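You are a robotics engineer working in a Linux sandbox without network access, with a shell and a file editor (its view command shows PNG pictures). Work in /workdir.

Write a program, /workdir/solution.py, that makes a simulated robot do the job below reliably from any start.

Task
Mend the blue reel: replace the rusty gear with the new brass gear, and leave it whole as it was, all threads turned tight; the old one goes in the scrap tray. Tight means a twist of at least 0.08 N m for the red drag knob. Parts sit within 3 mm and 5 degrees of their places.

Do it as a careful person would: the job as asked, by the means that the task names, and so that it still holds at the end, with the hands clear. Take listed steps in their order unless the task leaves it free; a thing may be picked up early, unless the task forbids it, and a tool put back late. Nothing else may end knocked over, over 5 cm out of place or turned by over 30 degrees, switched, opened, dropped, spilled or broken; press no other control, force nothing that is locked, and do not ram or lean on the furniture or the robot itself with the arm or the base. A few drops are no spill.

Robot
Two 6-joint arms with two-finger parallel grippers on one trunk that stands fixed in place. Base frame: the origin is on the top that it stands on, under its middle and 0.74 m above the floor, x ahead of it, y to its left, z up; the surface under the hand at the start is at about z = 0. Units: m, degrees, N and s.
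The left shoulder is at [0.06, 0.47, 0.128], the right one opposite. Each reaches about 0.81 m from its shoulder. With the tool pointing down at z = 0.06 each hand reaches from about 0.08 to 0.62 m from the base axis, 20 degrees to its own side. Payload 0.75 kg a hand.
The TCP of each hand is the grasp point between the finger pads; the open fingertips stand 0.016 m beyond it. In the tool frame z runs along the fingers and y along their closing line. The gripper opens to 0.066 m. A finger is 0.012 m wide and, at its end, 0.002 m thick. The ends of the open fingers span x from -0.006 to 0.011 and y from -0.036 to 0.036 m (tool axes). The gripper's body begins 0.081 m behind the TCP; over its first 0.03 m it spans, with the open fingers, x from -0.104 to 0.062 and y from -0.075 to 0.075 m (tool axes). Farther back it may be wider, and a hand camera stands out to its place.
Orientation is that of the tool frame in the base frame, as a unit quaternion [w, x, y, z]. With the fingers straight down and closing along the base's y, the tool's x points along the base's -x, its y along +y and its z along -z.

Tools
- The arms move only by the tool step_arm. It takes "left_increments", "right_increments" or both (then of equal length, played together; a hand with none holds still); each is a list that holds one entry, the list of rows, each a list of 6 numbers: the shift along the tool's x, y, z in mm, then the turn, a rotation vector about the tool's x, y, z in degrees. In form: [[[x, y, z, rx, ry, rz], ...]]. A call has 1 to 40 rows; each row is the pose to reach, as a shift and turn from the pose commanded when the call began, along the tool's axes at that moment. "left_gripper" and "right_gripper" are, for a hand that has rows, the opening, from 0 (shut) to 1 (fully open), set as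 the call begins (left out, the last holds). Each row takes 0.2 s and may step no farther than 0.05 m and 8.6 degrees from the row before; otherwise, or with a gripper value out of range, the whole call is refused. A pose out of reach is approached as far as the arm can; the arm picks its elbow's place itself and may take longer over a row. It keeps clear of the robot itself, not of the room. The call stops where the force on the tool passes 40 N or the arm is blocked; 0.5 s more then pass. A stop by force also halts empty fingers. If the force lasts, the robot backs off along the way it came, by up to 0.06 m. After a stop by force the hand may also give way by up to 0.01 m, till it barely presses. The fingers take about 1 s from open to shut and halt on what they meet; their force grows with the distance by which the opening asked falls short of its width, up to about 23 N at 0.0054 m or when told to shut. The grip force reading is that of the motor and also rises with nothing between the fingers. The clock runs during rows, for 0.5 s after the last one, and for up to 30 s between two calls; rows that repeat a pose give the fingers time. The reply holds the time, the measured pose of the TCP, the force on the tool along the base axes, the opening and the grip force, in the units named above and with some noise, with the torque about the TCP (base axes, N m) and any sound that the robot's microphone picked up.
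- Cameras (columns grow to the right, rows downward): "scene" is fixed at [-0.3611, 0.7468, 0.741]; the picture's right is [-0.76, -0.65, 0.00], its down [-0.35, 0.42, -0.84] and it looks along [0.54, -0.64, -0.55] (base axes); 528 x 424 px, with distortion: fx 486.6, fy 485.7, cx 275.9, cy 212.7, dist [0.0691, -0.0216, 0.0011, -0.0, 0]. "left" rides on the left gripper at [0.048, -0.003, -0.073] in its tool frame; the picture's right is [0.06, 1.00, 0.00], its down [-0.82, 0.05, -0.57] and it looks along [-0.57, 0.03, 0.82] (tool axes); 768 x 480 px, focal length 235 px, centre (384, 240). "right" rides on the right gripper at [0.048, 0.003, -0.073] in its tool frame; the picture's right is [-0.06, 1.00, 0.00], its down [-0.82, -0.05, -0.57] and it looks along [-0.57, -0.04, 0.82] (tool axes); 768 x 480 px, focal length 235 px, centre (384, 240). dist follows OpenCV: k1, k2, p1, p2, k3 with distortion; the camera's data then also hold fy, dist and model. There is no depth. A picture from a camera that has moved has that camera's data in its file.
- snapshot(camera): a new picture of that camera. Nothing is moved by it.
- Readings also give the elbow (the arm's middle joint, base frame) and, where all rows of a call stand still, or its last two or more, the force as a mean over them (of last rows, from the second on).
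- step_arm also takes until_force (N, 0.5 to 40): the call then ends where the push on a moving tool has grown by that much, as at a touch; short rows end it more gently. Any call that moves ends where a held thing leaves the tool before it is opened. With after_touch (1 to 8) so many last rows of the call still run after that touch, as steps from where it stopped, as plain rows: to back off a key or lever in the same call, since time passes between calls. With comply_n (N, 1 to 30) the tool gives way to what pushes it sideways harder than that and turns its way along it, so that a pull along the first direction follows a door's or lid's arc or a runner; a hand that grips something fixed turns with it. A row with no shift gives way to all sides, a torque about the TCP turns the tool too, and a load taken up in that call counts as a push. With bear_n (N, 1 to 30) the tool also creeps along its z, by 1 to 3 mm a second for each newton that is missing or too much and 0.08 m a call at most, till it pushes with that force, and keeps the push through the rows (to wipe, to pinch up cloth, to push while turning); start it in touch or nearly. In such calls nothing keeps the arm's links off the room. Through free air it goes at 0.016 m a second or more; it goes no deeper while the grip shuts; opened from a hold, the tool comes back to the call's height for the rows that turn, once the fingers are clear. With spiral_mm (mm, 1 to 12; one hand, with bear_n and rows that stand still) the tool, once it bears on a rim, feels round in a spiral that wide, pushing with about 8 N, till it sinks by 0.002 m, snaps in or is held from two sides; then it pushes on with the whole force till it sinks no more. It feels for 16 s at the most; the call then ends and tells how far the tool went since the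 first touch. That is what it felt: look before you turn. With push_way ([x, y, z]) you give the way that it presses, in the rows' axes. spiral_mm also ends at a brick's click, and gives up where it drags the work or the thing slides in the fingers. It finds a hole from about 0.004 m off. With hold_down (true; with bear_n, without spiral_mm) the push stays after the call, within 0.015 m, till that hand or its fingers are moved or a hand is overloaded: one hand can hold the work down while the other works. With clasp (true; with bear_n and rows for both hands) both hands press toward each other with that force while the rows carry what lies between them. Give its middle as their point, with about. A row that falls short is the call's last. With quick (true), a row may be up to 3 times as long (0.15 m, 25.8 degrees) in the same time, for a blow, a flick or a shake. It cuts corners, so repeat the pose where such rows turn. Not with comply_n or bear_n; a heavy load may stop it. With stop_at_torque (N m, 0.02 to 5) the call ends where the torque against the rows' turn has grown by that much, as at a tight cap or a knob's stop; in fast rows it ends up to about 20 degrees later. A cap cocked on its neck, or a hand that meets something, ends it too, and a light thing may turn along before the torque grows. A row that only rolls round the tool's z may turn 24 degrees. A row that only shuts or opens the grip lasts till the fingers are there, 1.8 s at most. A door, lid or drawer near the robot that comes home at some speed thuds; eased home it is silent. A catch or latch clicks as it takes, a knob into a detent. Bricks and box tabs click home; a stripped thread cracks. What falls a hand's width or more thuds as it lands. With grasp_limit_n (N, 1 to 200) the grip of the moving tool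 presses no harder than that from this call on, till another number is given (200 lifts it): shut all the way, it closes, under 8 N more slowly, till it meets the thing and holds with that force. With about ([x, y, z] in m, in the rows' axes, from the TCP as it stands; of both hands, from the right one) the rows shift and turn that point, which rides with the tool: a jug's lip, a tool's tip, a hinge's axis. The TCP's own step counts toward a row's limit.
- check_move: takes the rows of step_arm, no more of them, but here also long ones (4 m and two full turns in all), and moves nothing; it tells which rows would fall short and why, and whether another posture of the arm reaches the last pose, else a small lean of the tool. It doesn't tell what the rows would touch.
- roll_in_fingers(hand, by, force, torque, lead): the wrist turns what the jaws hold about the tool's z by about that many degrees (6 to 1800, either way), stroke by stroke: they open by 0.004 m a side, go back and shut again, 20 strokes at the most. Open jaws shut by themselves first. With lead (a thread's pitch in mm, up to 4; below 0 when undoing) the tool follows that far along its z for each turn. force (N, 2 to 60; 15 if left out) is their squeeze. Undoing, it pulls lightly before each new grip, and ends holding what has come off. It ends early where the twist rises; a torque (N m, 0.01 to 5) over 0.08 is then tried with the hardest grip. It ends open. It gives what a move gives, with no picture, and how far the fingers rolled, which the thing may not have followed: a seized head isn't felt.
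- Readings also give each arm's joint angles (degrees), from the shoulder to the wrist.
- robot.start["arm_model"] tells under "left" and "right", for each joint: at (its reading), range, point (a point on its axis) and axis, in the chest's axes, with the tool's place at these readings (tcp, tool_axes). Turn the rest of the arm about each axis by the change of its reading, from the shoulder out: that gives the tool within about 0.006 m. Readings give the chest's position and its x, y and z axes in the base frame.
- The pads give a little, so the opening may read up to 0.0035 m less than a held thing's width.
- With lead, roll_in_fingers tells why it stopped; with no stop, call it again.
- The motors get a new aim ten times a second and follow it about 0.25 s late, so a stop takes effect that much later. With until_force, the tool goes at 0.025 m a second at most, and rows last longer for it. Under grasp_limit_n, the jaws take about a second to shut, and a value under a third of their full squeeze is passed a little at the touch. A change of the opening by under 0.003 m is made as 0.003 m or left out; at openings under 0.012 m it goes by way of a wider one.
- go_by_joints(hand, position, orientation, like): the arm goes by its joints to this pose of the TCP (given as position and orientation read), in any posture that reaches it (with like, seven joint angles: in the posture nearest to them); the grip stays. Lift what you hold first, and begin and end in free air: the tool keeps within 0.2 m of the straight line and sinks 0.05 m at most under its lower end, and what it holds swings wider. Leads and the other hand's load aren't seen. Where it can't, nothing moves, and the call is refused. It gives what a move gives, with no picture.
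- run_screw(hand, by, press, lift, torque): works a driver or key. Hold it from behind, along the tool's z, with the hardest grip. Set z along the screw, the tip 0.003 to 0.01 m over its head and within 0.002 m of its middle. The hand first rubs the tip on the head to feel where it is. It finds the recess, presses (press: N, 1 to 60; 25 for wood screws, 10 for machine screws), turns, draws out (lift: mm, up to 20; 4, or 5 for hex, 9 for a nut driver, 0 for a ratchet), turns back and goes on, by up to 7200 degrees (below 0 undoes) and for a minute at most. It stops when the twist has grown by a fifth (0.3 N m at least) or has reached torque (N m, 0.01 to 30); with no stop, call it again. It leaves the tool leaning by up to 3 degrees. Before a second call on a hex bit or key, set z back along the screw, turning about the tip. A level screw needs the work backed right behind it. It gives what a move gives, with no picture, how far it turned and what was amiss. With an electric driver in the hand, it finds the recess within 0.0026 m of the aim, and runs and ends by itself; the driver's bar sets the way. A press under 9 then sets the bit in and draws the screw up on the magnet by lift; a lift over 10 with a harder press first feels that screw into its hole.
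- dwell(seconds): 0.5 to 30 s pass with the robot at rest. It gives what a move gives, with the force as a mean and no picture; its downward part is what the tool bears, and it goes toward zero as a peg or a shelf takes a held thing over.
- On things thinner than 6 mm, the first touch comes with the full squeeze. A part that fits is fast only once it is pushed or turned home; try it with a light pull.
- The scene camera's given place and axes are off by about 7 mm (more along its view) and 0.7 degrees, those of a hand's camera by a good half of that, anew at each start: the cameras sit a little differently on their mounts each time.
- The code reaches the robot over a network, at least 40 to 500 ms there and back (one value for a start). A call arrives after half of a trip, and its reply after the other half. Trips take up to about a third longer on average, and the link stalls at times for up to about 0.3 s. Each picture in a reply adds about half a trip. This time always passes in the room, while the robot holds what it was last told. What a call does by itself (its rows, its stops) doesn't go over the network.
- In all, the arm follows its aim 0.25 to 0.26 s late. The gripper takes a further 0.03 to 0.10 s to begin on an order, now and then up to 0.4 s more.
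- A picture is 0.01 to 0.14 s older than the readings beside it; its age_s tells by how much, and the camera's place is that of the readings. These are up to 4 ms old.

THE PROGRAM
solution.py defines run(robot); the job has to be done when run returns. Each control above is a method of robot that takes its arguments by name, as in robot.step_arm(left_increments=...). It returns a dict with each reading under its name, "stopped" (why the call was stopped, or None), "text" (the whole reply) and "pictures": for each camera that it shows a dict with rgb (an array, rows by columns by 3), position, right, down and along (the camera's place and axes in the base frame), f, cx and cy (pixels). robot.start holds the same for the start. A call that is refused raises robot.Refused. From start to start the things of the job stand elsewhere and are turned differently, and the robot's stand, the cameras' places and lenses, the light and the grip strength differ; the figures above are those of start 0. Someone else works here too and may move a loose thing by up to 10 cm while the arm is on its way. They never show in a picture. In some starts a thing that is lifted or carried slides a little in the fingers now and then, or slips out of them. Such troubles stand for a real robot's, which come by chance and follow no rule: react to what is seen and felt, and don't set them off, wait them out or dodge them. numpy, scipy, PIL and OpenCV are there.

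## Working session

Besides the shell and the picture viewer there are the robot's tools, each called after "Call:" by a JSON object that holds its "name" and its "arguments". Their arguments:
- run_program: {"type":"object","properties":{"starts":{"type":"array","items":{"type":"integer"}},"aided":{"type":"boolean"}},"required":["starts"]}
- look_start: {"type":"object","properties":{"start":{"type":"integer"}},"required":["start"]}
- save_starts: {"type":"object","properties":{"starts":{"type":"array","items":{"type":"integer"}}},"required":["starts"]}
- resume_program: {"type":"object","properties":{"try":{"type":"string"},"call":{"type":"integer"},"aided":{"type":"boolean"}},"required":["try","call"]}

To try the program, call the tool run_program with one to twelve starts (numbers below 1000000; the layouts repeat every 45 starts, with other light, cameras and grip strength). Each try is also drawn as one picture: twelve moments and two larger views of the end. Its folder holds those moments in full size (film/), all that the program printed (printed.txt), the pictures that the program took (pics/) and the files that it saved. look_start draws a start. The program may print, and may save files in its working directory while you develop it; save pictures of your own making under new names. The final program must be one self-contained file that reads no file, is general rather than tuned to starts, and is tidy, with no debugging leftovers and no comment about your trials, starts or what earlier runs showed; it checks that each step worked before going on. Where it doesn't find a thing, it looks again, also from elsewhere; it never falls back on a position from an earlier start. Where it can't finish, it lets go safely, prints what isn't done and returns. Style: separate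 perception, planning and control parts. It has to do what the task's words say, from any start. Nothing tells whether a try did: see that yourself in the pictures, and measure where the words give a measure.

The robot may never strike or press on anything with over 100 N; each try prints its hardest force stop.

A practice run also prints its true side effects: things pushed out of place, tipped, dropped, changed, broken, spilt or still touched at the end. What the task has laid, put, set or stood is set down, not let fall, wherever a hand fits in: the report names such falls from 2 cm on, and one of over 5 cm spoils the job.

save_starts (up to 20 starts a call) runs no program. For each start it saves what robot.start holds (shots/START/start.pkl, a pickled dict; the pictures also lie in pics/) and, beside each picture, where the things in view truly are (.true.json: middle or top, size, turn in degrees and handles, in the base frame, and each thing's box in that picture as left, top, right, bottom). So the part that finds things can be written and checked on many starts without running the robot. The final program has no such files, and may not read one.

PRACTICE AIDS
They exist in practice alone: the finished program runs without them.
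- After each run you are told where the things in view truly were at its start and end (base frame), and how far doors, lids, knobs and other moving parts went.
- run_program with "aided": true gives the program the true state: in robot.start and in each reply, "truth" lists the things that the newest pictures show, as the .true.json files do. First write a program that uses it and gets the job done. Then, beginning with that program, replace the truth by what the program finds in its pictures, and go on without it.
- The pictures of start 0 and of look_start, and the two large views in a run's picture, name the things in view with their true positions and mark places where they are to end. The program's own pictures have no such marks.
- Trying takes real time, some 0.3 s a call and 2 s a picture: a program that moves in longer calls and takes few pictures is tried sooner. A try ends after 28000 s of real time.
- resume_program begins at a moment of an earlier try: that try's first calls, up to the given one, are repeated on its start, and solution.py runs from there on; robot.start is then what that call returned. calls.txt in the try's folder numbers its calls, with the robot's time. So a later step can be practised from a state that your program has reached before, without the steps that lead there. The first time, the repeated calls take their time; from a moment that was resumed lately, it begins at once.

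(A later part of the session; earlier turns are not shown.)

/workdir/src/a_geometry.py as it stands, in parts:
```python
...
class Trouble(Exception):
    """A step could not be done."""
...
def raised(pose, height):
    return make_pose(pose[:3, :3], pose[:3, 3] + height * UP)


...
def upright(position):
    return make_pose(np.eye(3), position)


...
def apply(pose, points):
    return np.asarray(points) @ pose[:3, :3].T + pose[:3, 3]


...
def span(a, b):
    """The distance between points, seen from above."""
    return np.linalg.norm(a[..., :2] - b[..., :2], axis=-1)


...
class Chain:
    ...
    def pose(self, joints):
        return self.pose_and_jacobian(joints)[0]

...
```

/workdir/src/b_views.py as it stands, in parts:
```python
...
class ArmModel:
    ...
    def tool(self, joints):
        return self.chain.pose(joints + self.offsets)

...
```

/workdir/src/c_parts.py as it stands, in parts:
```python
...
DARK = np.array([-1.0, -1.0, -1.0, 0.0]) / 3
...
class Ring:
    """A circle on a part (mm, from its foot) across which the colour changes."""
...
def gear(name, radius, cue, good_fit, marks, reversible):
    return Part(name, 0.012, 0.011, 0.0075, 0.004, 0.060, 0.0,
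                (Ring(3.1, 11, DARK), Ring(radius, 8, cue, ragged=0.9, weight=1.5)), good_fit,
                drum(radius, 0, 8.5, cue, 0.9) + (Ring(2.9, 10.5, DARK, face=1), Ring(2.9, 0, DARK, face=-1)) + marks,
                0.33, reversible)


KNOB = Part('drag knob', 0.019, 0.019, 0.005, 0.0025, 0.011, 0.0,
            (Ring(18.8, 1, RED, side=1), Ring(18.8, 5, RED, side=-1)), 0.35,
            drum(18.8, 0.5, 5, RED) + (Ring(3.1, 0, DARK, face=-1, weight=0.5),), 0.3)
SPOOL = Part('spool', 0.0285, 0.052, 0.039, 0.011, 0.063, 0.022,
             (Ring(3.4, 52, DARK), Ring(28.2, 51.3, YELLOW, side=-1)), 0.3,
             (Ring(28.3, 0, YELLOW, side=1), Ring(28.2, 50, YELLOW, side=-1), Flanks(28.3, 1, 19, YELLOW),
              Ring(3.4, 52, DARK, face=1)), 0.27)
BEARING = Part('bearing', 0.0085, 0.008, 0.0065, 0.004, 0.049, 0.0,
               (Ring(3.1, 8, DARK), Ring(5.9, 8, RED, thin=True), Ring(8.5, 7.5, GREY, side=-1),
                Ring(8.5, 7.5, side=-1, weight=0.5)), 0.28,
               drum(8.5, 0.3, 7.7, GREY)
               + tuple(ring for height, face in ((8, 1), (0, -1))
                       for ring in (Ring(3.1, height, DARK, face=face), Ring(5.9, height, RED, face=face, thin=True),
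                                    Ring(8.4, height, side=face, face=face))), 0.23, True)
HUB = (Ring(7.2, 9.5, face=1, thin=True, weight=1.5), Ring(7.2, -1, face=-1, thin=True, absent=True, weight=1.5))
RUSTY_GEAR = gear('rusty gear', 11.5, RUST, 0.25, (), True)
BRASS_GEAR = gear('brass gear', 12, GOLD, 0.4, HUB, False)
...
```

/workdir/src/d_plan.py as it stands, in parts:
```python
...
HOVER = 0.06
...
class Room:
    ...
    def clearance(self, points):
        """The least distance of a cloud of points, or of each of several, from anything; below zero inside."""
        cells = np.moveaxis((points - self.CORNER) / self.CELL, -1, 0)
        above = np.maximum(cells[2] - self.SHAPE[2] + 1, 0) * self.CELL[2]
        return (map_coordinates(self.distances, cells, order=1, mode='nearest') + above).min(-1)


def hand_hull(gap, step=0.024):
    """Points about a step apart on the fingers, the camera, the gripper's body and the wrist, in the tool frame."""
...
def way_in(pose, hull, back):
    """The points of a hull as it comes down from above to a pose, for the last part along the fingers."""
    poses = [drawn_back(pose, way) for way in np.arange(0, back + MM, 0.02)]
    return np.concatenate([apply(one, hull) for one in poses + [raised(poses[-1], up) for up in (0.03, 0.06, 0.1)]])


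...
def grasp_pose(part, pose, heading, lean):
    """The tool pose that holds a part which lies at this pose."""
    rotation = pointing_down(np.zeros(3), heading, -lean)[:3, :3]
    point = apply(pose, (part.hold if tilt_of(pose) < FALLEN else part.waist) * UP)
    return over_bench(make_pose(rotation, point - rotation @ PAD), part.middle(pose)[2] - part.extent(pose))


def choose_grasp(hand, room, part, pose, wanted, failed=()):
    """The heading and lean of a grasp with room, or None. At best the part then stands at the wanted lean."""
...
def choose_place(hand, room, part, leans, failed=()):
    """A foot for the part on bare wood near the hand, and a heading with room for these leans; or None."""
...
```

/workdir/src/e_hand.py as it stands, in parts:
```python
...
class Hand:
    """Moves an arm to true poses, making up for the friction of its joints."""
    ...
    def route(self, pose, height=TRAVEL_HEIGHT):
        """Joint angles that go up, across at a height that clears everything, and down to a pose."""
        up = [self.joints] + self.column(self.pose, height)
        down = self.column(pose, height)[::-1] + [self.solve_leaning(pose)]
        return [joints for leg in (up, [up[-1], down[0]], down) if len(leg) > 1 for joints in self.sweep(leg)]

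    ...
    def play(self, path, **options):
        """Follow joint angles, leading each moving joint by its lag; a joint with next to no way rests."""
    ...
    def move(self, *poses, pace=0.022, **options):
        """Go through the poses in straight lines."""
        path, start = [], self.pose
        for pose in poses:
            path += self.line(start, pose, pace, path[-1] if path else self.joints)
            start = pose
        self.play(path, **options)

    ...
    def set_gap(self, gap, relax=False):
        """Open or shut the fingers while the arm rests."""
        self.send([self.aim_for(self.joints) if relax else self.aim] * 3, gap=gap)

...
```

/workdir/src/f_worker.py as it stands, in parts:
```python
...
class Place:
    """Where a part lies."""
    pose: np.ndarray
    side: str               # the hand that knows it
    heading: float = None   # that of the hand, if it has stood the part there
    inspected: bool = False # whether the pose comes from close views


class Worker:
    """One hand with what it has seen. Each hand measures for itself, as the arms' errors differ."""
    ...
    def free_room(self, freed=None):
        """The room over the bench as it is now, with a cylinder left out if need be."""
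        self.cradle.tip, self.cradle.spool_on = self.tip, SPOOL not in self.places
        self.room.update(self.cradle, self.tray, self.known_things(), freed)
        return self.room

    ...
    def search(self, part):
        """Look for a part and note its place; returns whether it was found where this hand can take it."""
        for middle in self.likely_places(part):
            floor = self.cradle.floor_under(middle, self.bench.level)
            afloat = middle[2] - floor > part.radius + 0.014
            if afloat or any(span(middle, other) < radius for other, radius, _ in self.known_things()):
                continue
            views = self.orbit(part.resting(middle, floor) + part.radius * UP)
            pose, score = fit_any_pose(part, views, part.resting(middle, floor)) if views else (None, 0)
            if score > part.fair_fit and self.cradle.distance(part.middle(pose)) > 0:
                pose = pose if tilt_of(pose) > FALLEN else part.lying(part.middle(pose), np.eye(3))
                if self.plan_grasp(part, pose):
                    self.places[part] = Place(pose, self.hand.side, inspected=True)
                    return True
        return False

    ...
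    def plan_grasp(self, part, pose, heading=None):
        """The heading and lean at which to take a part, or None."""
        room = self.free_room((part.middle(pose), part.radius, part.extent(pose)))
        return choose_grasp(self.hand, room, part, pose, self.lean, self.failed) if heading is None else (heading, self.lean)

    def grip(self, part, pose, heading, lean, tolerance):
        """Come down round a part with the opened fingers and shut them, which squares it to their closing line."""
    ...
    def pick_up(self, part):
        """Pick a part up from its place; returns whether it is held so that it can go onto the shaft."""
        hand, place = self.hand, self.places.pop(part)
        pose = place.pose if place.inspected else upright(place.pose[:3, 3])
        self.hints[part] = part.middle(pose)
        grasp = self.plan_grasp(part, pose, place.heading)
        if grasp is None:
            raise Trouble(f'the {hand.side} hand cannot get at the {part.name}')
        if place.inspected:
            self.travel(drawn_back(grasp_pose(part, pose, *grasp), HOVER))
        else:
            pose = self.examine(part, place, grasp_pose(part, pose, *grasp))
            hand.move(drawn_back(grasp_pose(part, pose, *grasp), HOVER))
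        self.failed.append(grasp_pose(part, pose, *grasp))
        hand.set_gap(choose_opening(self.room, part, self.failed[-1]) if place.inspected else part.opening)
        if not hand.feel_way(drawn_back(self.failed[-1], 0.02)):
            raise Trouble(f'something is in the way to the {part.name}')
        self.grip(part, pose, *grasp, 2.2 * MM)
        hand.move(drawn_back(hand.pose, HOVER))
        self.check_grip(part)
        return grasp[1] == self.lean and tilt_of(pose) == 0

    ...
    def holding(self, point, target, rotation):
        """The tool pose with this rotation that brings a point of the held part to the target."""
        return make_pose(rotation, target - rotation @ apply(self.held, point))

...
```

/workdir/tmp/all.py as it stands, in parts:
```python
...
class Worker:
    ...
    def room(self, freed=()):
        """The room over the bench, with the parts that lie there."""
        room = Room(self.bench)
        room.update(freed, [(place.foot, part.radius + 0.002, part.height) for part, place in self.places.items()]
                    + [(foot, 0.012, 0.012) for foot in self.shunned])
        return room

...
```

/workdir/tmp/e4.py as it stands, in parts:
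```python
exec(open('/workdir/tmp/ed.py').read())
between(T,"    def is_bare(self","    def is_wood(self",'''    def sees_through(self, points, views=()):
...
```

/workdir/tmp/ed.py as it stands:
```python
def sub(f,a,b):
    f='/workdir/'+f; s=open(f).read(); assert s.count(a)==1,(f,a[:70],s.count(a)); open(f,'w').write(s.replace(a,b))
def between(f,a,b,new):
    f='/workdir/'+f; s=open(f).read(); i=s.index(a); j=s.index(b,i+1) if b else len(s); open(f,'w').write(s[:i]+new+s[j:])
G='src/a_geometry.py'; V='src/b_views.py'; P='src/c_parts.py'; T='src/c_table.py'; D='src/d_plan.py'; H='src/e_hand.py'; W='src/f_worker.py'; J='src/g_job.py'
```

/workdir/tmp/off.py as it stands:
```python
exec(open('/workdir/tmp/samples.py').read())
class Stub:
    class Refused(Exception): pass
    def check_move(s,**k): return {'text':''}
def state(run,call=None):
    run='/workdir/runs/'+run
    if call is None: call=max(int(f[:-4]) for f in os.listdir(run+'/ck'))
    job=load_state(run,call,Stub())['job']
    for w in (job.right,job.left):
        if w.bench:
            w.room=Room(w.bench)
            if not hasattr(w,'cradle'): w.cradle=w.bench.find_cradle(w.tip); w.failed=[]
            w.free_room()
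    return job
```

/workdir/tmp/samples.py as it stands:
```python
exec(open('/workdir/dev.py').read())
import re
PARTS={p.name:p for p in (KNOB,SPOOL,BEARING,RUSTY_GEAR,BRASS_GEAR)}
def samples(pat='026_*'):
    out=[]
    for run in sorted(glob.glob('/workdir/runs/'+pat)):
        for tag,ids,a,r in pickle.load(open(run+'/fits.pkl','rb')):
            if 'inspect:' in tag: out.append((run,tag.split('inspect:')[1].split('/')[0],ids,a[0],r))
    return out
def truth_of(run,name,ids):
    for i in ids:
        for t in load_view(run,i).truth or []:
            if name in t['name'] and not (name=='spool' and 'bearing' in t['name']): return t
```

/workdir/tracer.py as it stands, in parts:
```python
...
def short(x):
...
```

```bash
cd /workdir; cp sabotage.py old/sabotage_tumble.py; python3 - <<'EOF'
exec(open('/workdir/tmp/ed.py').read())
sub(P,"                0.33, reversible)","                0.36, reversible)")
sub(P,"Ring(3.4, 52, DARK, face=1)), 0.27)","Ring(3.4, 52, DARK, face=1)), 0.3)")
sub(P,"Ring(8.4, height, side=face, face=face))), 0.23, True)","Ring(8.4, height, side=face, face=face))), 0.25, True)")
sub(W,"    heading: float = None   # that of the hand, if it has stood the part there\n    inspected: bool = False # whether","    heading: float = None   # that of the hand, if it has stood the part there\n    close: bool = False     # whether")
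s=open('/workdir/'+W).read().replace('inspected=True','close=True').replace('place.inspected','place.close'); open('/workdir/'+W,'w').write(s)
sub('tmp/samples.py',"if 'inspect:' in tag: out.append((run,tag.split('inspect:')[1].split('/')[0],ids,a[0],r))","m=re.search('(inspect|search|clear_tip):([a-z ]*)$',tag)\n            if m and len(a)==1: out.append((run,m[2],ids,a[0],r))")
EOF
cat > sabotage.py <<'EOF'
def setup(robot):
    rng=np.random.default_rng(int(abs(np.sum(robot.start['right_position']+robot.start['left_position']+robot.start['right_force']))*1e4))
    off=[(p,ph) for p in (KNOB,SPOOL,BEARING,RUSTY_GEAR) for ph in ('shaft','over','over','away') if (p,ph)!=(KNOB,'shaft')]
    on=[(p,ph) for p in (KNOB,SPOOL,BEARING,BRASS_GEAR,BRASS_GEAR) for ph in ('lift','back','back','tip')]
    plan={off[rng.integers(len(off))],on[rng.integers(len(on))]}; L('PLAN',[(p.name,ph) for p,ph in plan])
    def drop(w,why,lift=0):
        h=w.hand; plan.discard((w.load,why)); L('SABOTAGE',w.load.name,why,short(h.position)); h.set_gap(h.gap+0.008); h.set_gap(0)
        if lift: h.move(raised(h.pose,lift))
        raise Trouble('sabotage')
    travel=Worker.travel; see=Worker.see_held; grip=Worker.grip
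    def t(s,pose,height=None):
        away=any(x.startswith('set_down') for x in T.stack)
        for ph in (('over','away') if away else ('lift','back')):
            if s.load and (s.load,ph) in plan:
                h=s.hand; route=h.route(pose); P=[h.model.tool(j)[:3,3] for j in route]
                ok=[i for i,p in enumerate(P) if {'over':span(p,s.tip)<0.05,'lift':span(p,P[0])<0.02}.get(ph,span(p,s.tip)>0.05 and p[2]>0.15)]
                if ok: h.play(route[:ok[rng.integers(len(ok))]+1]); drop(s,ph)
        return travel(s,pose,height)
    def g(s,part,*a):
        grip(s,part,*a)
        if (part,'shaft') in plan and T.stack[0].startswith('take_from'):
            s.hand.move(raised(s.hand.pose,rng.uniform(0.01,0.04))); drop(s,'shaft',0.012)
    def sh(s):
        r=see(s)
        if (s.load,'tip') in plan:
            a=rng.uniform(0,6.3); d=rng.uniform(0.001,0.005)
            s.hand.move(s.holding(np.zeros(3),s.tip+[d*np.cos(a),d*np.sin(a),0.008],s.hand.pose[:3,:3])); drop(s,'tip')
        return r
    Worker.travel=t; Worker.see_held=sh; Worker.grip=g
setup(robot)
EOF
python3 tmp/names.py; cat > tmp/v7.py <<'EOF'
exec(open('/workdir/tmp/off.py').read())
job=state('027_start72',107); w=job.right; Hand.can_go_to=Hand.can_reach
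for part in (KNOB,SPOOL):
    t=time.time(); print(choose_place(w.hand,w.free_room(),part,{0}),time.time()-t)
for n in (68,69,70,71,72,73,74,75,76):
    job=state(f'027_start{n}',min(c for c in (int(f[:-4]) for f in os.listdir(f'/workdir/runs/027_start{n}/ck')) if c>60)); w=job.right
    g=choose_grasp(w.hand,w.free_room(),RUSTY_GEAR,upright(w.tray.middle),0); l=job.left; p=upright(job.places[BRASS_GEAR].pose[:3,3]); g2=l.plan_grasp(BRASS_GEAR,p)
    print(n,'tray',g,'brass',g2,l.lean,g2 and round(l.room.clearance(way_in(grasp_pose(BRASS_GEAR,p,*g2),hand_hull(.042,.012),HOVER))*1e3))
EOF
python3 tmp/v7.py
```

```text
undefined set()
unused {None, 'run', '__init__', '_'}
attrs? set()
long [1070] 1976Traceback (most recent call last):
  File "/workdir/tmp/v7.py", line 2, in <module>
    job=state('027_start72',107); w=job.right; Hand.can_go_to=Hand.can_reach
  File "<string>", line 8, in state
  File "<string>", line 28, in load_state
FileNotFoundError: [Errno 2] No such file or directory: '/workdir/runs/027_start72/ck/107.pkl'
```

```bash
cd /workdir; cat >> tmp/off.py <<'EOF'
def after(run,call=60): return state(run,min(c for c in (int(f[:-4]) for f in os.listdir(f'/workdir/runs/{run}/ck')) if c>=call))
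EOF
sed -i "s/job=state('027_start72',107)/job=after('027_start72',100)/" tmp/v7.py; python3 tmp/v7.py; cat src/[a-y]_*.py | sed -n 1070p
```

```text
(array([ 0.24  , -0.218 ,  0.0046]), 105) 0.5249629020690918
(array([ 0.24  , -0.206 ,  0.0046]), 15) 0.6251041889190674
68 tray (np.float64(8.941712773392297), 0) brass (np.float64(-74.16703895314973), 22) 22 10
69 tray (np.float64(1.593688787936557), 0) brass (np.float64(-100.79376271858746), 22) 22 11
70 tray (np.float64(60.1775698281801), 0) brass (np.float64(-37.035505761376896), 22) 22 9
71 tray (np.float64(48.09672457310566), 0) brass (np.float64(-101.6866063701202), 22) 22 10
72 tray (np.float64(49.7060262724231), 0) brass (np.float64(-86.78232513446233), 22) 22 9
73 tray (np.float64(42.37269168739134), 0) brass (np.float64(-44.415563974019), 22) 22 9
74 tray (np.float64(20.958577377716267), 0) brass (np.float64(-69.20761638140705), 22) 22 8
75 tray (np.float64(14.192492442999551), 0) brass (np.float64(-123.2008903799516), 22) 22 7
76 tray (np.float64(44.508391209913896), 0) brass (np.float64(-95.26846719587525), 0) 0 10
        options.append((height, min([room.clearance(apply(one, hull)) for one in poses if one[2, 3] > height - 0.005] + [1])))
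```

```bash
cd /workdir; python3 - <<'EOF'
exec(open('/workdir/tmp/ed.py').read())
sub(D,'''        options.append((height, min([room.clearance(apply(one, hull)) for one in poses if one[2, 3] > height - 0.005] + [1])))
''','''        across = [room.clearance(apply(one, hull)) for one in poses if one[2, 3] > height - 0.005]
        options.append((height, min(across, default=1.0)))
''')
EOF
python3 tmp/names.py
```

```text
undefined set()
unused {None, 'run', '_', '__init__'}
attrs? set()
long [] 1977
```

Call:
{"name": "run_program", "arguments": {"starts": [77,78,79,80,81,82,83,84,85], "aided": true}}

```text
start 77: the program ran to its end; ended at 1144 s after 559 calls; force stops 0; side effects: none; picture: runs/028_start77/film.png
truly, at the start (base frame, m): brass gear middle [0.256, 0.113, 0.006], turned 46.0 degrees; gold spool middle [0.155, -0.05, 0.133], turned -90.0 degrees; red drag knob middle [0.155, -0.05, 0.169], turned -90.0 degrees; surf scrap top [0.112, -0.284, 0.004], turned -119.0 degrees; leaflet middle [0.403, -0.231, 0.133], turned -96.0 degrees; scrap tray middle [0.112, -0.284, 0.011], turned -119.0 degrees; blue reel middle [0.169, -0.029, 0.091], turned -90.0 degrees
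truly, at the end (base frame, m): brass gear middle [0.155, -0.05, 0.116], turned 26.0 degrees; gold spool middle [0.155, -0.05, 0.133], turned 133.0 degrees; red drag knob middle [0.155, -0.05, 0.169], turned 19.0 degrees; rusty gear middle [0.112, -0.286, 0.01], turned -51.0 degrees; surf scrap top [0.112, -0.284, 0.004], turned -119.0 degrees; leaflet middle [0.403, -0.231, 0.133], turned -96.0 degrees; scrap tray middle [0.112, -0.284, 0.011], turned -119.0 degrees; service mat middle [0.116, 0.201, 0.002], turned -76.0 degrees; blue reel middle [0.169, -0.03, 0.091], turned -91.0 degrees; reel cradle middle [0.155, -0.05, 0.02], turned -90.0 degrees
Trouble: sabotage.
Trouble: sabotage.
The reel is mended.

start 78: the program ran to its end; ended at 2716 s after 1019 calls; force stops 3, the hardest at 40 N; side effects: surf gear on the floor; picture: runs/028_start78/film.png
truly, at the start (base frame, m): brass gear middle [0.364, 0.056, 0.006], turned 18.0 degrees; gold spool middle [0.155, -0.05, 0.133], turned -90.0 degrees; red drag knob middle [0.155, -0.05, 0.169], turned -90.0 degrees; surf scrap top [0.163, -0.266, 0.004], turned -107.0 degrees; leaflet middle [0.438, -0.219, 0.133], turned -85.0 degrees; scrap tray middle [0.163, -0.266, 0.011], turned -107.0 degrees; white bulk line middle [0.68, -0.505, 0.038], turned -85.0 degrees
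truly, at the end (base frame, m): spool bearing middle [0.284, -0.25, 0.004], turned -78.0 degrees; gold spool middle [0.046, -0.219, 0.026], turned -90.0 degrees; red drag knob middle [0.063, -0.127, 0.01], turned 40.0 degrees; rusty gear middle [0.161, -0.265, 0.01], turned -153.0 degrees; surf scrap top [0.163, -0.266, 0.004], turned -107.0 degrees; scrap tray middle [0.163, -0.266, 0.011], turned -107.0 degrees; leaflet middle [0.439, -0.218, 0.133], turned -85.0 degrees; service mat middle [0.086, 0.185, 0.002], turned -81.0 degrees; blue reel middle [0.168, -0.029, 0.091], turned -89.0 degrees; reel cradle middle [0.155, -0.05, 0.02], turned -90.0 degrees
Trouble: sabotage.
Trouble: sabotage.
Trouble: the right hand cannot go straight to [ 0.328 -0.54   0.07 ].
Trouble: the right arm was stopped: stopped in row 22 (right hand): the held thing left the tool; the commanded pose is now the measured one.
Trouble: the brass gear is not to be seen.
Trouble: the left arm was stopped: stopped in row 3 (left hand): the force on the tool passed its limit at 40 N (the readings are from after the stop); the commanded pose is now the measured one.
Trouble: the left arm was stopped: stopped in row 3 (left hand): the force on the tool passed its limit at 40 N (the readings are from after the stop); the commanded pose is now the measured one.
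Trouble: the left arm was stopped: stopped in row 3 (left hand): the force on the tool passed its limit at 40 N (the readings are from after the stop); the commanded pose is now the measured one.
Not done: put the reel together with the brass gear; turn the drag knob tight.

start 79: the program ran to its end; ended at 1409 s after 621 calls; force stops 0; side effects: surf worn was dropped, not set down; picture: runs/028_start79/film.png
truly, at the start (base frame, m): brass gear middle [0.317, 0.141, 0.006], turned -89.0 degrees; gold spool middle [0.155, -0.05, 0.133], turned -90.0 degrees; red drag knob middle [0.155, -0.05, 0.169], turned -90.0 degrees; surf scrap top [0.092, -0.246, 0.004], turned -102.0 degrees; leaflet middle [0.471, -0.231, 0.133], turned -96.0 degrees; blue reel middle [0.169, -0.029, 0.091], turned -90.0 degrees; scrap tray middle [0.092, -0.246, 0.011], turned -102.0 degrees; reel cradle middle [0.155, -0.05, 0.02], turned -90.0 degrees
truly, at the end (base frame, m): brass gear middle [0.155, -0.05, 0.116], turned -116.0 degrees; gold spool middle [0.155, -0.05, 0.133], turned 8.0 degrees; red drag knob middle [0.155, -0.05, 0.169], turned 18.0 degrees; rusty gear middle [0.091, -0.244, 0.01], turned -16.0 degrees; surf scrap top [0.092, -0.246, 0.004], turned -102.0 degrees; scrap tray middle [0.092, -0.246, 0.011], turned -102.0 degrees; leaflet middle [0.471, -0.231, 0.133], turned -96.0 degrees; service mat middle [0.112, 0.188, 0.002], turned -89.0 degrees; blue reel middle [0.169, -0.03, 0.091], turned -91.0 degrees; reel cradle middle [0.155, -0.05, 0.02], turned -90.0 degrees
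Trouble: sabotage.
Trouble: sabotage.
Trouble: the right arm was stopped: stopped in row 4 (right hand): the held thing left the tool; the commanded pose is now the measured one.
The reel is mended.

start 80: the program ran to its end; ended at 1804 s after 717 calls; force stops 0; side effects: none; picture: runs/028_start80/film.png
truly, at the start (base frame, m): brass gear middle [0.266, 0.264, 0.006], turned -167.0 degrees; gold spool middle [0.155, -0.05, 0.133], turned -90.0 degrees; red drag knob middle [0.155, -0.05, 0.169], turned -90.0 degrees; surf scrap top [0.163, -0.227, 0.004], turned -94.0 degrees; leaflet middle [0.404, -0.215, 0.133], turned -91.0 degrees; blue reel middle [0.169, -0.029, 0.091], turned -90.0 degrees; reel cradle middle [0.155, -0.05, 0.02], turned -90.0 degrees; scrap tray middle [0.163, -0.227, 0.011], turned -94.0 degrees; service mat middle [0.107, 0.227, 0.002], turned -91.0 degrees
truly, at the end (base frame, m): brass gear middle [0.155, -0.05, 0.116], turned 145.0 degrees; spool bearing middle [0.155, -0.05, 0.125], turned -90.0 degrees; gold spool middle [0.155, -0.05, 0.133], turned -94.0 degrees; red drag knob middle [0.155, -0.05, 0.169], turned -38.0 degrees; rusty gear middle [0.161, -0.228, 0.01], turned -151.0 degrees; surf scrap top [0.163, -0.227, 0.004], turned -94.0 degrees; leaflet middle [0.404, -0.215, 0.133], turned -91.0 degrees; scrap tray middle [0.163, -0.227, 0.011], turned -94.0 degrees; service mat middle [0.107, 0.227, 0.002], turned -91.0 degrees; blue reel middle [0.169, -0.03, 0.091], turned -91.0 degrees; reel cradle middle [0.155, -0.05, 0.02], turned -90.0 degrees
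Trouble: sabotage.
Trouble: the fingers do not hold the brass gear.
Trouble: sabotage.
The reel is mended.

start 81: the program ran to its end; ended at 948 s after 510 calls; force stops 0; side effects: none; picture: runs/028_start81/film.png
truly, at the start (base frame, m): brass gear middle [0.317, 0.316, 0.006], turned 84.0 degrees; gold spool middle [0.155, -0.05, 0.133], turned -90.0 degrees; red drag knob middle [0.155, -0.05, 0.169], turned -90.0 degrees; surf scrap top [0.124, -0.252, 0.004], turned -100.0 degrees; leaflet middle [0.468, -0.196, 0.133], turned -88.0 degrees; blue reel middle [0.169, -0.029, 0.091], turned -90.0 degrees; reel cradle middle [0.155, -0.05, 0.02], turned -90.0 degrees; scrap tray middle [0.124, -0.252, 0.011], turned -100.0 degrees; service mat middle [0.118, 0.22, 0.002], turned -85.0 degrees
truly, at the end (base frame, m): brass gear middle [0.155, -0.05, 0.116], turned 33.0 degrees; spool bearing middle [0.155, -0.05, 0.125], turned -91.0 degrees; gold spool middle [0.155, -0.05, 0.133], turned -89.0 degrees; red drag knob middle [0.155, -0.05, 0.169], turned -40.0 degrees; rusty gear middle [0.123, -0.253, 0.01], turned -153.0 degrees; surf scrap top [0.124, -0.252, 0.004], turned -100.0 degrees; scrap tray middle [0.124, -0.252, 0.011], turned -100.0 degrees; service mat middle [0.118, 0.22, 0.002], turned -85.0 degrees; leaflet middle [0.468, -0.196, 0.133], turned -88.0 degrees; blue reel middle [0.169, -0.03, 0.091], turned -91.0 degrees; reel cradle middle [0.155, -0.05, 0.02], turned -90.0 degrees
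Trouble: sabotage.
Trouble: sabotage.
The reel is mended.

start 82: the program ran to its end; ended at 1005 s after 384 calls; force stops 0; side effects: none; picture: runs/028_start82/film.png
truly, at the start (base frame, m): brass gear middle [0.326, 0.087, 0.006], turned -125.0 degrees; gold spool middle [0.155, -0.05, 0.133], turned -90.0 degrees; red drag knob middle [0.155, -0.05, 0.169], turned -90.0 degrees; surf scrap top [0.135, -0.249, 0.004], turned -110.0 degrees; leaflet middle [0.462, -0.173, 0.133], turned -86.0 degrees; scrap tray middle [0.135, -0.249, 0.011], turned -110.0 degrees; blue reel middle [0.169, -0.029, 0.091], turned -90.0 degrees; white bulk line middle [0.68, -0.505, 0.038], turned -85.0 degrees; service mat middle [0.109, 0.23, 0.002], turned -92.0 degrees
truly, at the end (base frame, m): brass gear middle [0.326, 0.087, 0.006], turned -125.0 degrees; gold spool middle [0.155, -0.05, 0.133], turned -89.0 degrees; red drag knob middle [-0.049, -0.076, 0.01], turned -68.0 degrees; surf scrap top [0.135, -0.249, 0.004], turned -110.0 degrees; scrap tray middle [0.135, -0.249, 0.011], turned -110.0 degrees; service mat middle [0.109, 0.23, 0.002], turned -92.0 degrees; leaflet middle [0.462, -0.173, 0.133], turned -86.0 degrees; blue reel middle [0.168, -0.029, 0.091], turned -89.0 degrees; reel cradle middle [0.155, -0.05, 0.02], turned -90.0 degrees
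Trouble: sabotage.
Trouble: the drag knob is not to be seen.
Trouble: the drag knob is not to be seen.
Trouble: the drag knob is not to be seen.
Not done: take the reel apart; put the rusty gear in the scrap tray; put the reel together with the brass gear; turn the drag knob tight.

start 83: the program ran to its end; ended at 2027 s after 854 calls; force stops 1, the hardest at 40 N; side effects: none; picture: runs/028_start83/film.png
truly, at the start (base frame, m): brass gear middle [0.359, 0.183, 0.006], turned 6.0 degrees; gold spool middle [0.155, -0.05, 0.133], turned -90.0 degrees; red drag knob middle [0.155, -0.05, 0.169], turned -90.0 degrees; surf scrap top [0.1, -0.252, 0.004], turned -111.0 degrees; leaflet middle [0.454, -0.239, 0.133], turned -102.0 degrees; blue reel middle [0.169, -0.029, 0.091], turned -90.0 degrees; scrap tray middle [0.1, -0.252, 0.011], turned -111.0 degrees; reel cradle middle [0.155, -0.05, 0.02], turned -90.0 degrees
truly, at the end (base frame, m): brass gear middle [0.155, -0.05, 0.116], turned 109.0 degrees; spool bearing middle [0.155, -0.05, 0.125], turned -7.0 degrees; gold spool middle [0.155, -0.05, 0.133], turned -81.0 degrees; red drag knob middle [0.155, -0.05, 0.169], turned -55.0 degrees; rusty gear middle [0.099, -0.253, 0.01], turned -151.0 degrees; surf scrap top [0.1, -0.252, 0.004], turned -111.0 degrees; scrap tray middle [0.1, -0.252, 0.011], turned -111.0 degrees; leaflet middle [0.454, -0.239, 0.133], turned -102.0 degrees; service mat middle [0.122, 0.191, 0.002], turned -72.0 degrees; blue reel middle [0.169, -0.03, 0.091], turned -91.0 degrees; reel cradle middle [0.155, -0.05, 0.02], turned -90.0 degrees
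Trouble: sabotage.
Trouble: sabotage.
Trouble: the right arm was stopped: stopped in row 5 (right hand): the force on the tool passed its limit at 40 N (the readings are from after the stop); the commanded pose is now the measured one.
Trouble: the right arm was stopped: stopped in row 4 (right hand): the held thing left the tool; the commanded pose is now the measured one.
Trouble: the right hand cannot go straight to [ 0.328 -0.54   0.07 ].
Trouble: the drag knob is not where it was.
The reel is mended.

start 84: the program ran to its end; ended at 1357 s after 631 calls; force stops 0; side effects: none; picture: runs/028_start84/film.png
truly, at the start (base frame, m): brass gear middle [0.259, 0.172, 0.006], turned -100.0 degrees; gold spool middle [0.155, -0.05, 0.133], turned -90.0 degrees; red drag knob middle [0.155, -0.05, 0.169], turned -90.0 degrees; surf scrap top [0.144, -0.25, 0.004], turned -88.0 degrees; leaflet middle [0.403, -0.185, 0.133], turned -90.0 degrees; blue reel middle [0.169, -0.029, 0.091], turned -90.0 degrees; scrap tray middle [0.144, -0.25, 0.011], turned -88.0 degrees; reel cradle middle [0.155, -0.05, 0.02], turned -90.0 degrees
truly, at the end (base frame, m): brass gear middle [0.155, -0.05, 0.116], turned -118.0 degrees; spool bearing middle [0.155, -0.05, 0.125], turned -92.0 degrees; gold spool middle [0.155, -0.05, 0.133], turned -91.0 degrees; red drag knob middle [0.155, -0.05, 0.169], turned -112.0 degrees; rusty gear middle [0.145, -0.252, 0.01], turned -138.0 degrees; surf scrap top [0.144, -0.25, 0.004], turned -88.0 degrees; scrap tray middle [0.144, -0.25, 0.011], turned -88.0 degrees; leaflet middle [0.403, -0.185, 0.133], turned -90.0 degrees; service mat middle [0.087, 0.209, 0.002], turned -95.0 degrees; blue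 reel middle [0.169, -0.029, 0.091], turned -91.0 degrees; reel cradle middle [0.155, -0.05, 0.02], turned -90.0 degrees
Trouble: sabotage.
Trouble: sabotage.
The reel is mended.

start 85: the program ran to its end; ended at 1401 s after 697 calls; force stops 0; side effects: none; picture: runs/028_start85/film.png
truly, at the start (base frame, m): brass gear middle [0.308, -0.01, 0.006], turned 156.0 degrees; gold spool middle [0.155, -0.05, 0.133], turned -90.0 degrees; red drag knob middle [0.155, -0.05, 0.169], turned -90.0 degrees; surf scrap top [0.149, -0.224, 0.004], turned -121.0 degrees; leaflet middle [0.465, -0.205, 0.133], turned -96.0 degrees; scrap tray middle [0.149, -0.224, 0.011], turned -121.0 degrees; blue reel middle [0.169, -0.029, 0.091], turned -90.0 degrees; reel cradle middle [0.155, -0.05, 0.02], turned -90.0 degrees; service mat middle [0.138, 0.225, 0.002], turned -82.0 degrees
truly, at the end (base frame, m): brass gear middle [0.155, -0.05, 0.116], turned -173.0 degrees; spool bearing middle [0.155, -0.05, 0.125], turned -83.0 degrees; gold spool middle [0.155, -0.05, 0.133], turned -126.0 degrees; red drag knob middle [0.155, -0.05, 0.169], turned 163.0 degrees; rusty gear middle [0.149, -0.224, 0.01], turned -178.0 degrees; surf scrap top [0.149, -0.224, 0.004], turned -121.0 degrees; scrap tray middle [0.149, -0.224, 0.011], turned -121.0 degrees; service mat middle [0.138, 0.225, 0.002], turned -82.0 degrees; leaflet middle [0.465, -0.205, 0.133], turned -96.0 degrees; blue reel middle [0.169, -0.03, 0.091], turned -91.0 degrees; reel cradle middle [0.155, -0.05, 0.02], turned -90.0 degrees
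Trouble: sabotage.
Trouble: sabotage.
Trouble: the drag knob is not where it was.
The reel is mended.
```

```bash
cd /workdir; cat > tmp/ev <<'EOF'
#!/bin/bash
# tmp/ev RUN FROM TO : events only
W=${W:-135} /workdir/tmp/lt $1 $2 $3 | grep -E "SABOT|TRUE|!!|STOP|SOUND|fit_any|new_things|choose_grasp|choose_place|grip held|=====|set_down|> orbit|> search|> recover|feel_way False|read_reel None" | grep -v -E "${X:-^$}"
EOF
chmod +x tmp/ev; X="TRUE (blue|scrap)|> set_down" tmp/ev 028_start79 230 1000 | head -70
```

```text
 272 TRUE red drag knob [155. -50. 175. 0.]
 277 ===== strip_reel
 283 < grip held [0.5 0.4 13.5] t179.9 lean 0
 285 < choose_place ([228.2 -205.9 3.6], 60) leans {np.float64(0.0)} room 22
 308 TRUE red drag knob [224. -204. 10. 0.]
 319 < grip held [1.5 0.4 48.4] t179.8 lean 0
 323 < choose_place ([312.2 -145.9 3.6], 60) leans {np.float64(0.0)} room 26
 345 TRUE spool bearing [155. -50. 125. 0.]
 345 TRUE gold spool [307. -143. 26. 0.]
 345 TRUE rusty gear [155. -50. 116. 0.]
 356 < grip held [2. -0.1 17.] t180.0 lean 0
 359 < choose_place ([252.2 -277.9 3.6], 45) leans {np.float64(0.0)} room 27
 385 TRUE spool bearing [249. -274. 4. 0.]
 387 ===== scrap_rusty_gear
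 424 < grip held [1.9 0.4 18.2] t179.9 lean 0
 428 < choose_grasp (140.9, 0) pitch 0 room 25
 433 SABOTAGE rusty gear away [95. -245.1 242.8]
 436 SOUND ['heard: thud']
 438 !! set_down sabotage
 438 > recover #179
 449 > search rusty gear #187
 449 > orbit [96.2 -246.8 24.4] 
 459 TRUE rusty gear [83. -254. 10. 0.]
 490 < fit_any_pose views [47, 48, 49, 50] from [96.2 -246.8 12.4] -> ([87.3 -254.9 6.2] t3.7, 0.6493) middle [87. -255.1 11.7]
 490 < choose_grasp (162.9, 0) pitch 0 room 20
 530 < choose_grasp (132.9, 0) pitch 0 room 18
 545 < grip held [2.3 -0.7 18.1] t179.8 lean 0
 547 < choose_grasp (151.4, 0) pitch 0 room 27
 567 TRUE rusty gear [91. -244. 10. 0.]
 582 ===== build_reel
 610 < choose_grasp (-52.66, 22) pitch 0 room 95
 636 < grip held [6.4 -0.1 18.4] t157.9 lean 22
 643 TRUE brass gear [153. -49. 198. 0.]
 677 TRUE brass gear [155. -50. 116. 0.]
 707 < grip held [1.4 -0.1 16.3] t179.9 lean 0
 714 TRUE spool bearing [155. -50. 190. 0.]
 733 TRUE spool bearing [155. -50. 125. 0.]
 762 < grip held [0.9 0.6 48.8] t179.8 lean 0
 766 SABOTAGE spool back [308.4 -138.9 250.8]
 769 SOUND ['heard: thud']
 771 !! thread_on sabotage
 771 > recover #353
 777 TRUE gold spool [269. -224. 29. 90.]
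 781 > search spool #360
 781 > orbit [306. -138.7 59.4] 
 822 < fit_any_pose views [85, 86, 87, 88] from [306. -138.7 30.9] -> ([305.2 -150. 13.5] t19.5, 0.1016) middle [303.6 -158.5 38.]
 888 < new_things views [89, 90, 91, 92, 93, 94, 95, 96, 97, 98, 99] [274.7 -226.8 31.7] [207.3 -21.4 27.4] [197.5 -62.5 38.3] [220.8 -
 888 > orbit [274.7 -226.8 59.4] 
 930 < fit_any_pose views [100, 101, 102, 103] from [274.7 -226.8 30.9] -> ([252.1 -212.8 29.] t87.3, 0.4326) middle [273.7 -227.2 30.3
 930 < choose_grasp (145.3, 36) pitch -87 room 14
 949 < choose_grasp (145.3, 36) pitch -87 room 14
 967 < grip held [-8.5 -0.4 17.1] t128.6 lean -51
 969 < choose_place ([216.2 -301.9 3.6], 45) leans {0, np.float64(-36.0)} room 43
 991 > search spool #435
 991 > orbit [216. -302.1 59.4] 
```

```bash
cd /workdir; ls; ls src tmp | head -80; wc -l src/*.py; cat tmp/ev tmp/lt tmp/lg
```

```text
__pycache__
ba0.py
ba1.py
ckpt.py
dev.py
lib0.py
old
pics
runs
sabotage.py
shots
solution.py
src
start0
tmp
tracer.py
src:
a_geometry.py
b_views.py
c_parts.py
c_table.py
d_plan.py
e_hand.py
f_worker.py
g_job.py

tmp:
a.png
all.py
cal017.pkl
cal1.py
cal2.py
cal3.py
cal4.py
chg.py
cover.py
e1.py
e2.py
e3.py
e4.py
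e5.py
e6.py
e7.py
e8.py
ed.py
ev
fr2.py
fr3.py
fric.py
g1.py
g2.py
g3.py
g4.py
ins.py
lg
lt
mem.py
mk.py
mount.py
names.py
off.py
p1.py
q.py
r1.py
reach.py
s1.py
s2.py
s3.py
s4.py
s5.py
s6.py
s7.py
samples.py
sc0.png
sc1.png
sc2.png
t1.py
t2.py
tab.py
tips.py
tips2.py
tray.py
tray2.py
truths.pkl
v1.py
v2.py
v3.py
v4.py
v5.py
v6.py
v7.py
w1.py
w2.py
   170 src/a_geometry.py
   256 src/b_views.py
   257 src/c_parts.py
   202 src/c_table.py
   206 src/d_plan.py
   295 src/e_hand.py
   461 src/f_worker.py
   130 src/g_job.py
  1977 total
#!/bin/bash
# tmp/ev RUN FROM TO : events only
W=${W:-135} /workdir/tmp/lt $1 $2 $3 | grep -E "SABOT|TRUE|!!|STOP|SOUND|fit_any|new_things|choose_grasp|choose_place|grip held|=====|set_down|> orbit|> search|> recover|feel_way False|read_reel None" | grep -v -E "${X:-^$}"
#!/bin/bash
# tmp/lt RUN FROM TO : compact log between two times
grep -v -E "< (line_up|anchor|roll_by|set_gap|dip)|> see_reel|fit_outlines.*0\.0[0-9]*\)$|> take_knob|> leave_reel" /workdir/runs/$1/log.txt | awk -v a=${2:-0} -v b=${3:-99999} '$1>=a && $1<=b' | sed -e 's/; the commanded pose is now the measured one//' -e 's/  */ /g' -e 's/\[ /[/g' -e 's/ \]/]/g' | grep -v -E "${X:-^$}" | cut -c1-${W:-150}
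#!/bin/bash
grep -v -E "< (line_up|anchor)" /workdir/runs/$1/log.txt | cut -c1-${W:-150} | awk '!(/roll_by/ && /gap 0.06/)' | grep -v "fit_outlines.*0\.0[0-9]*)$"
```

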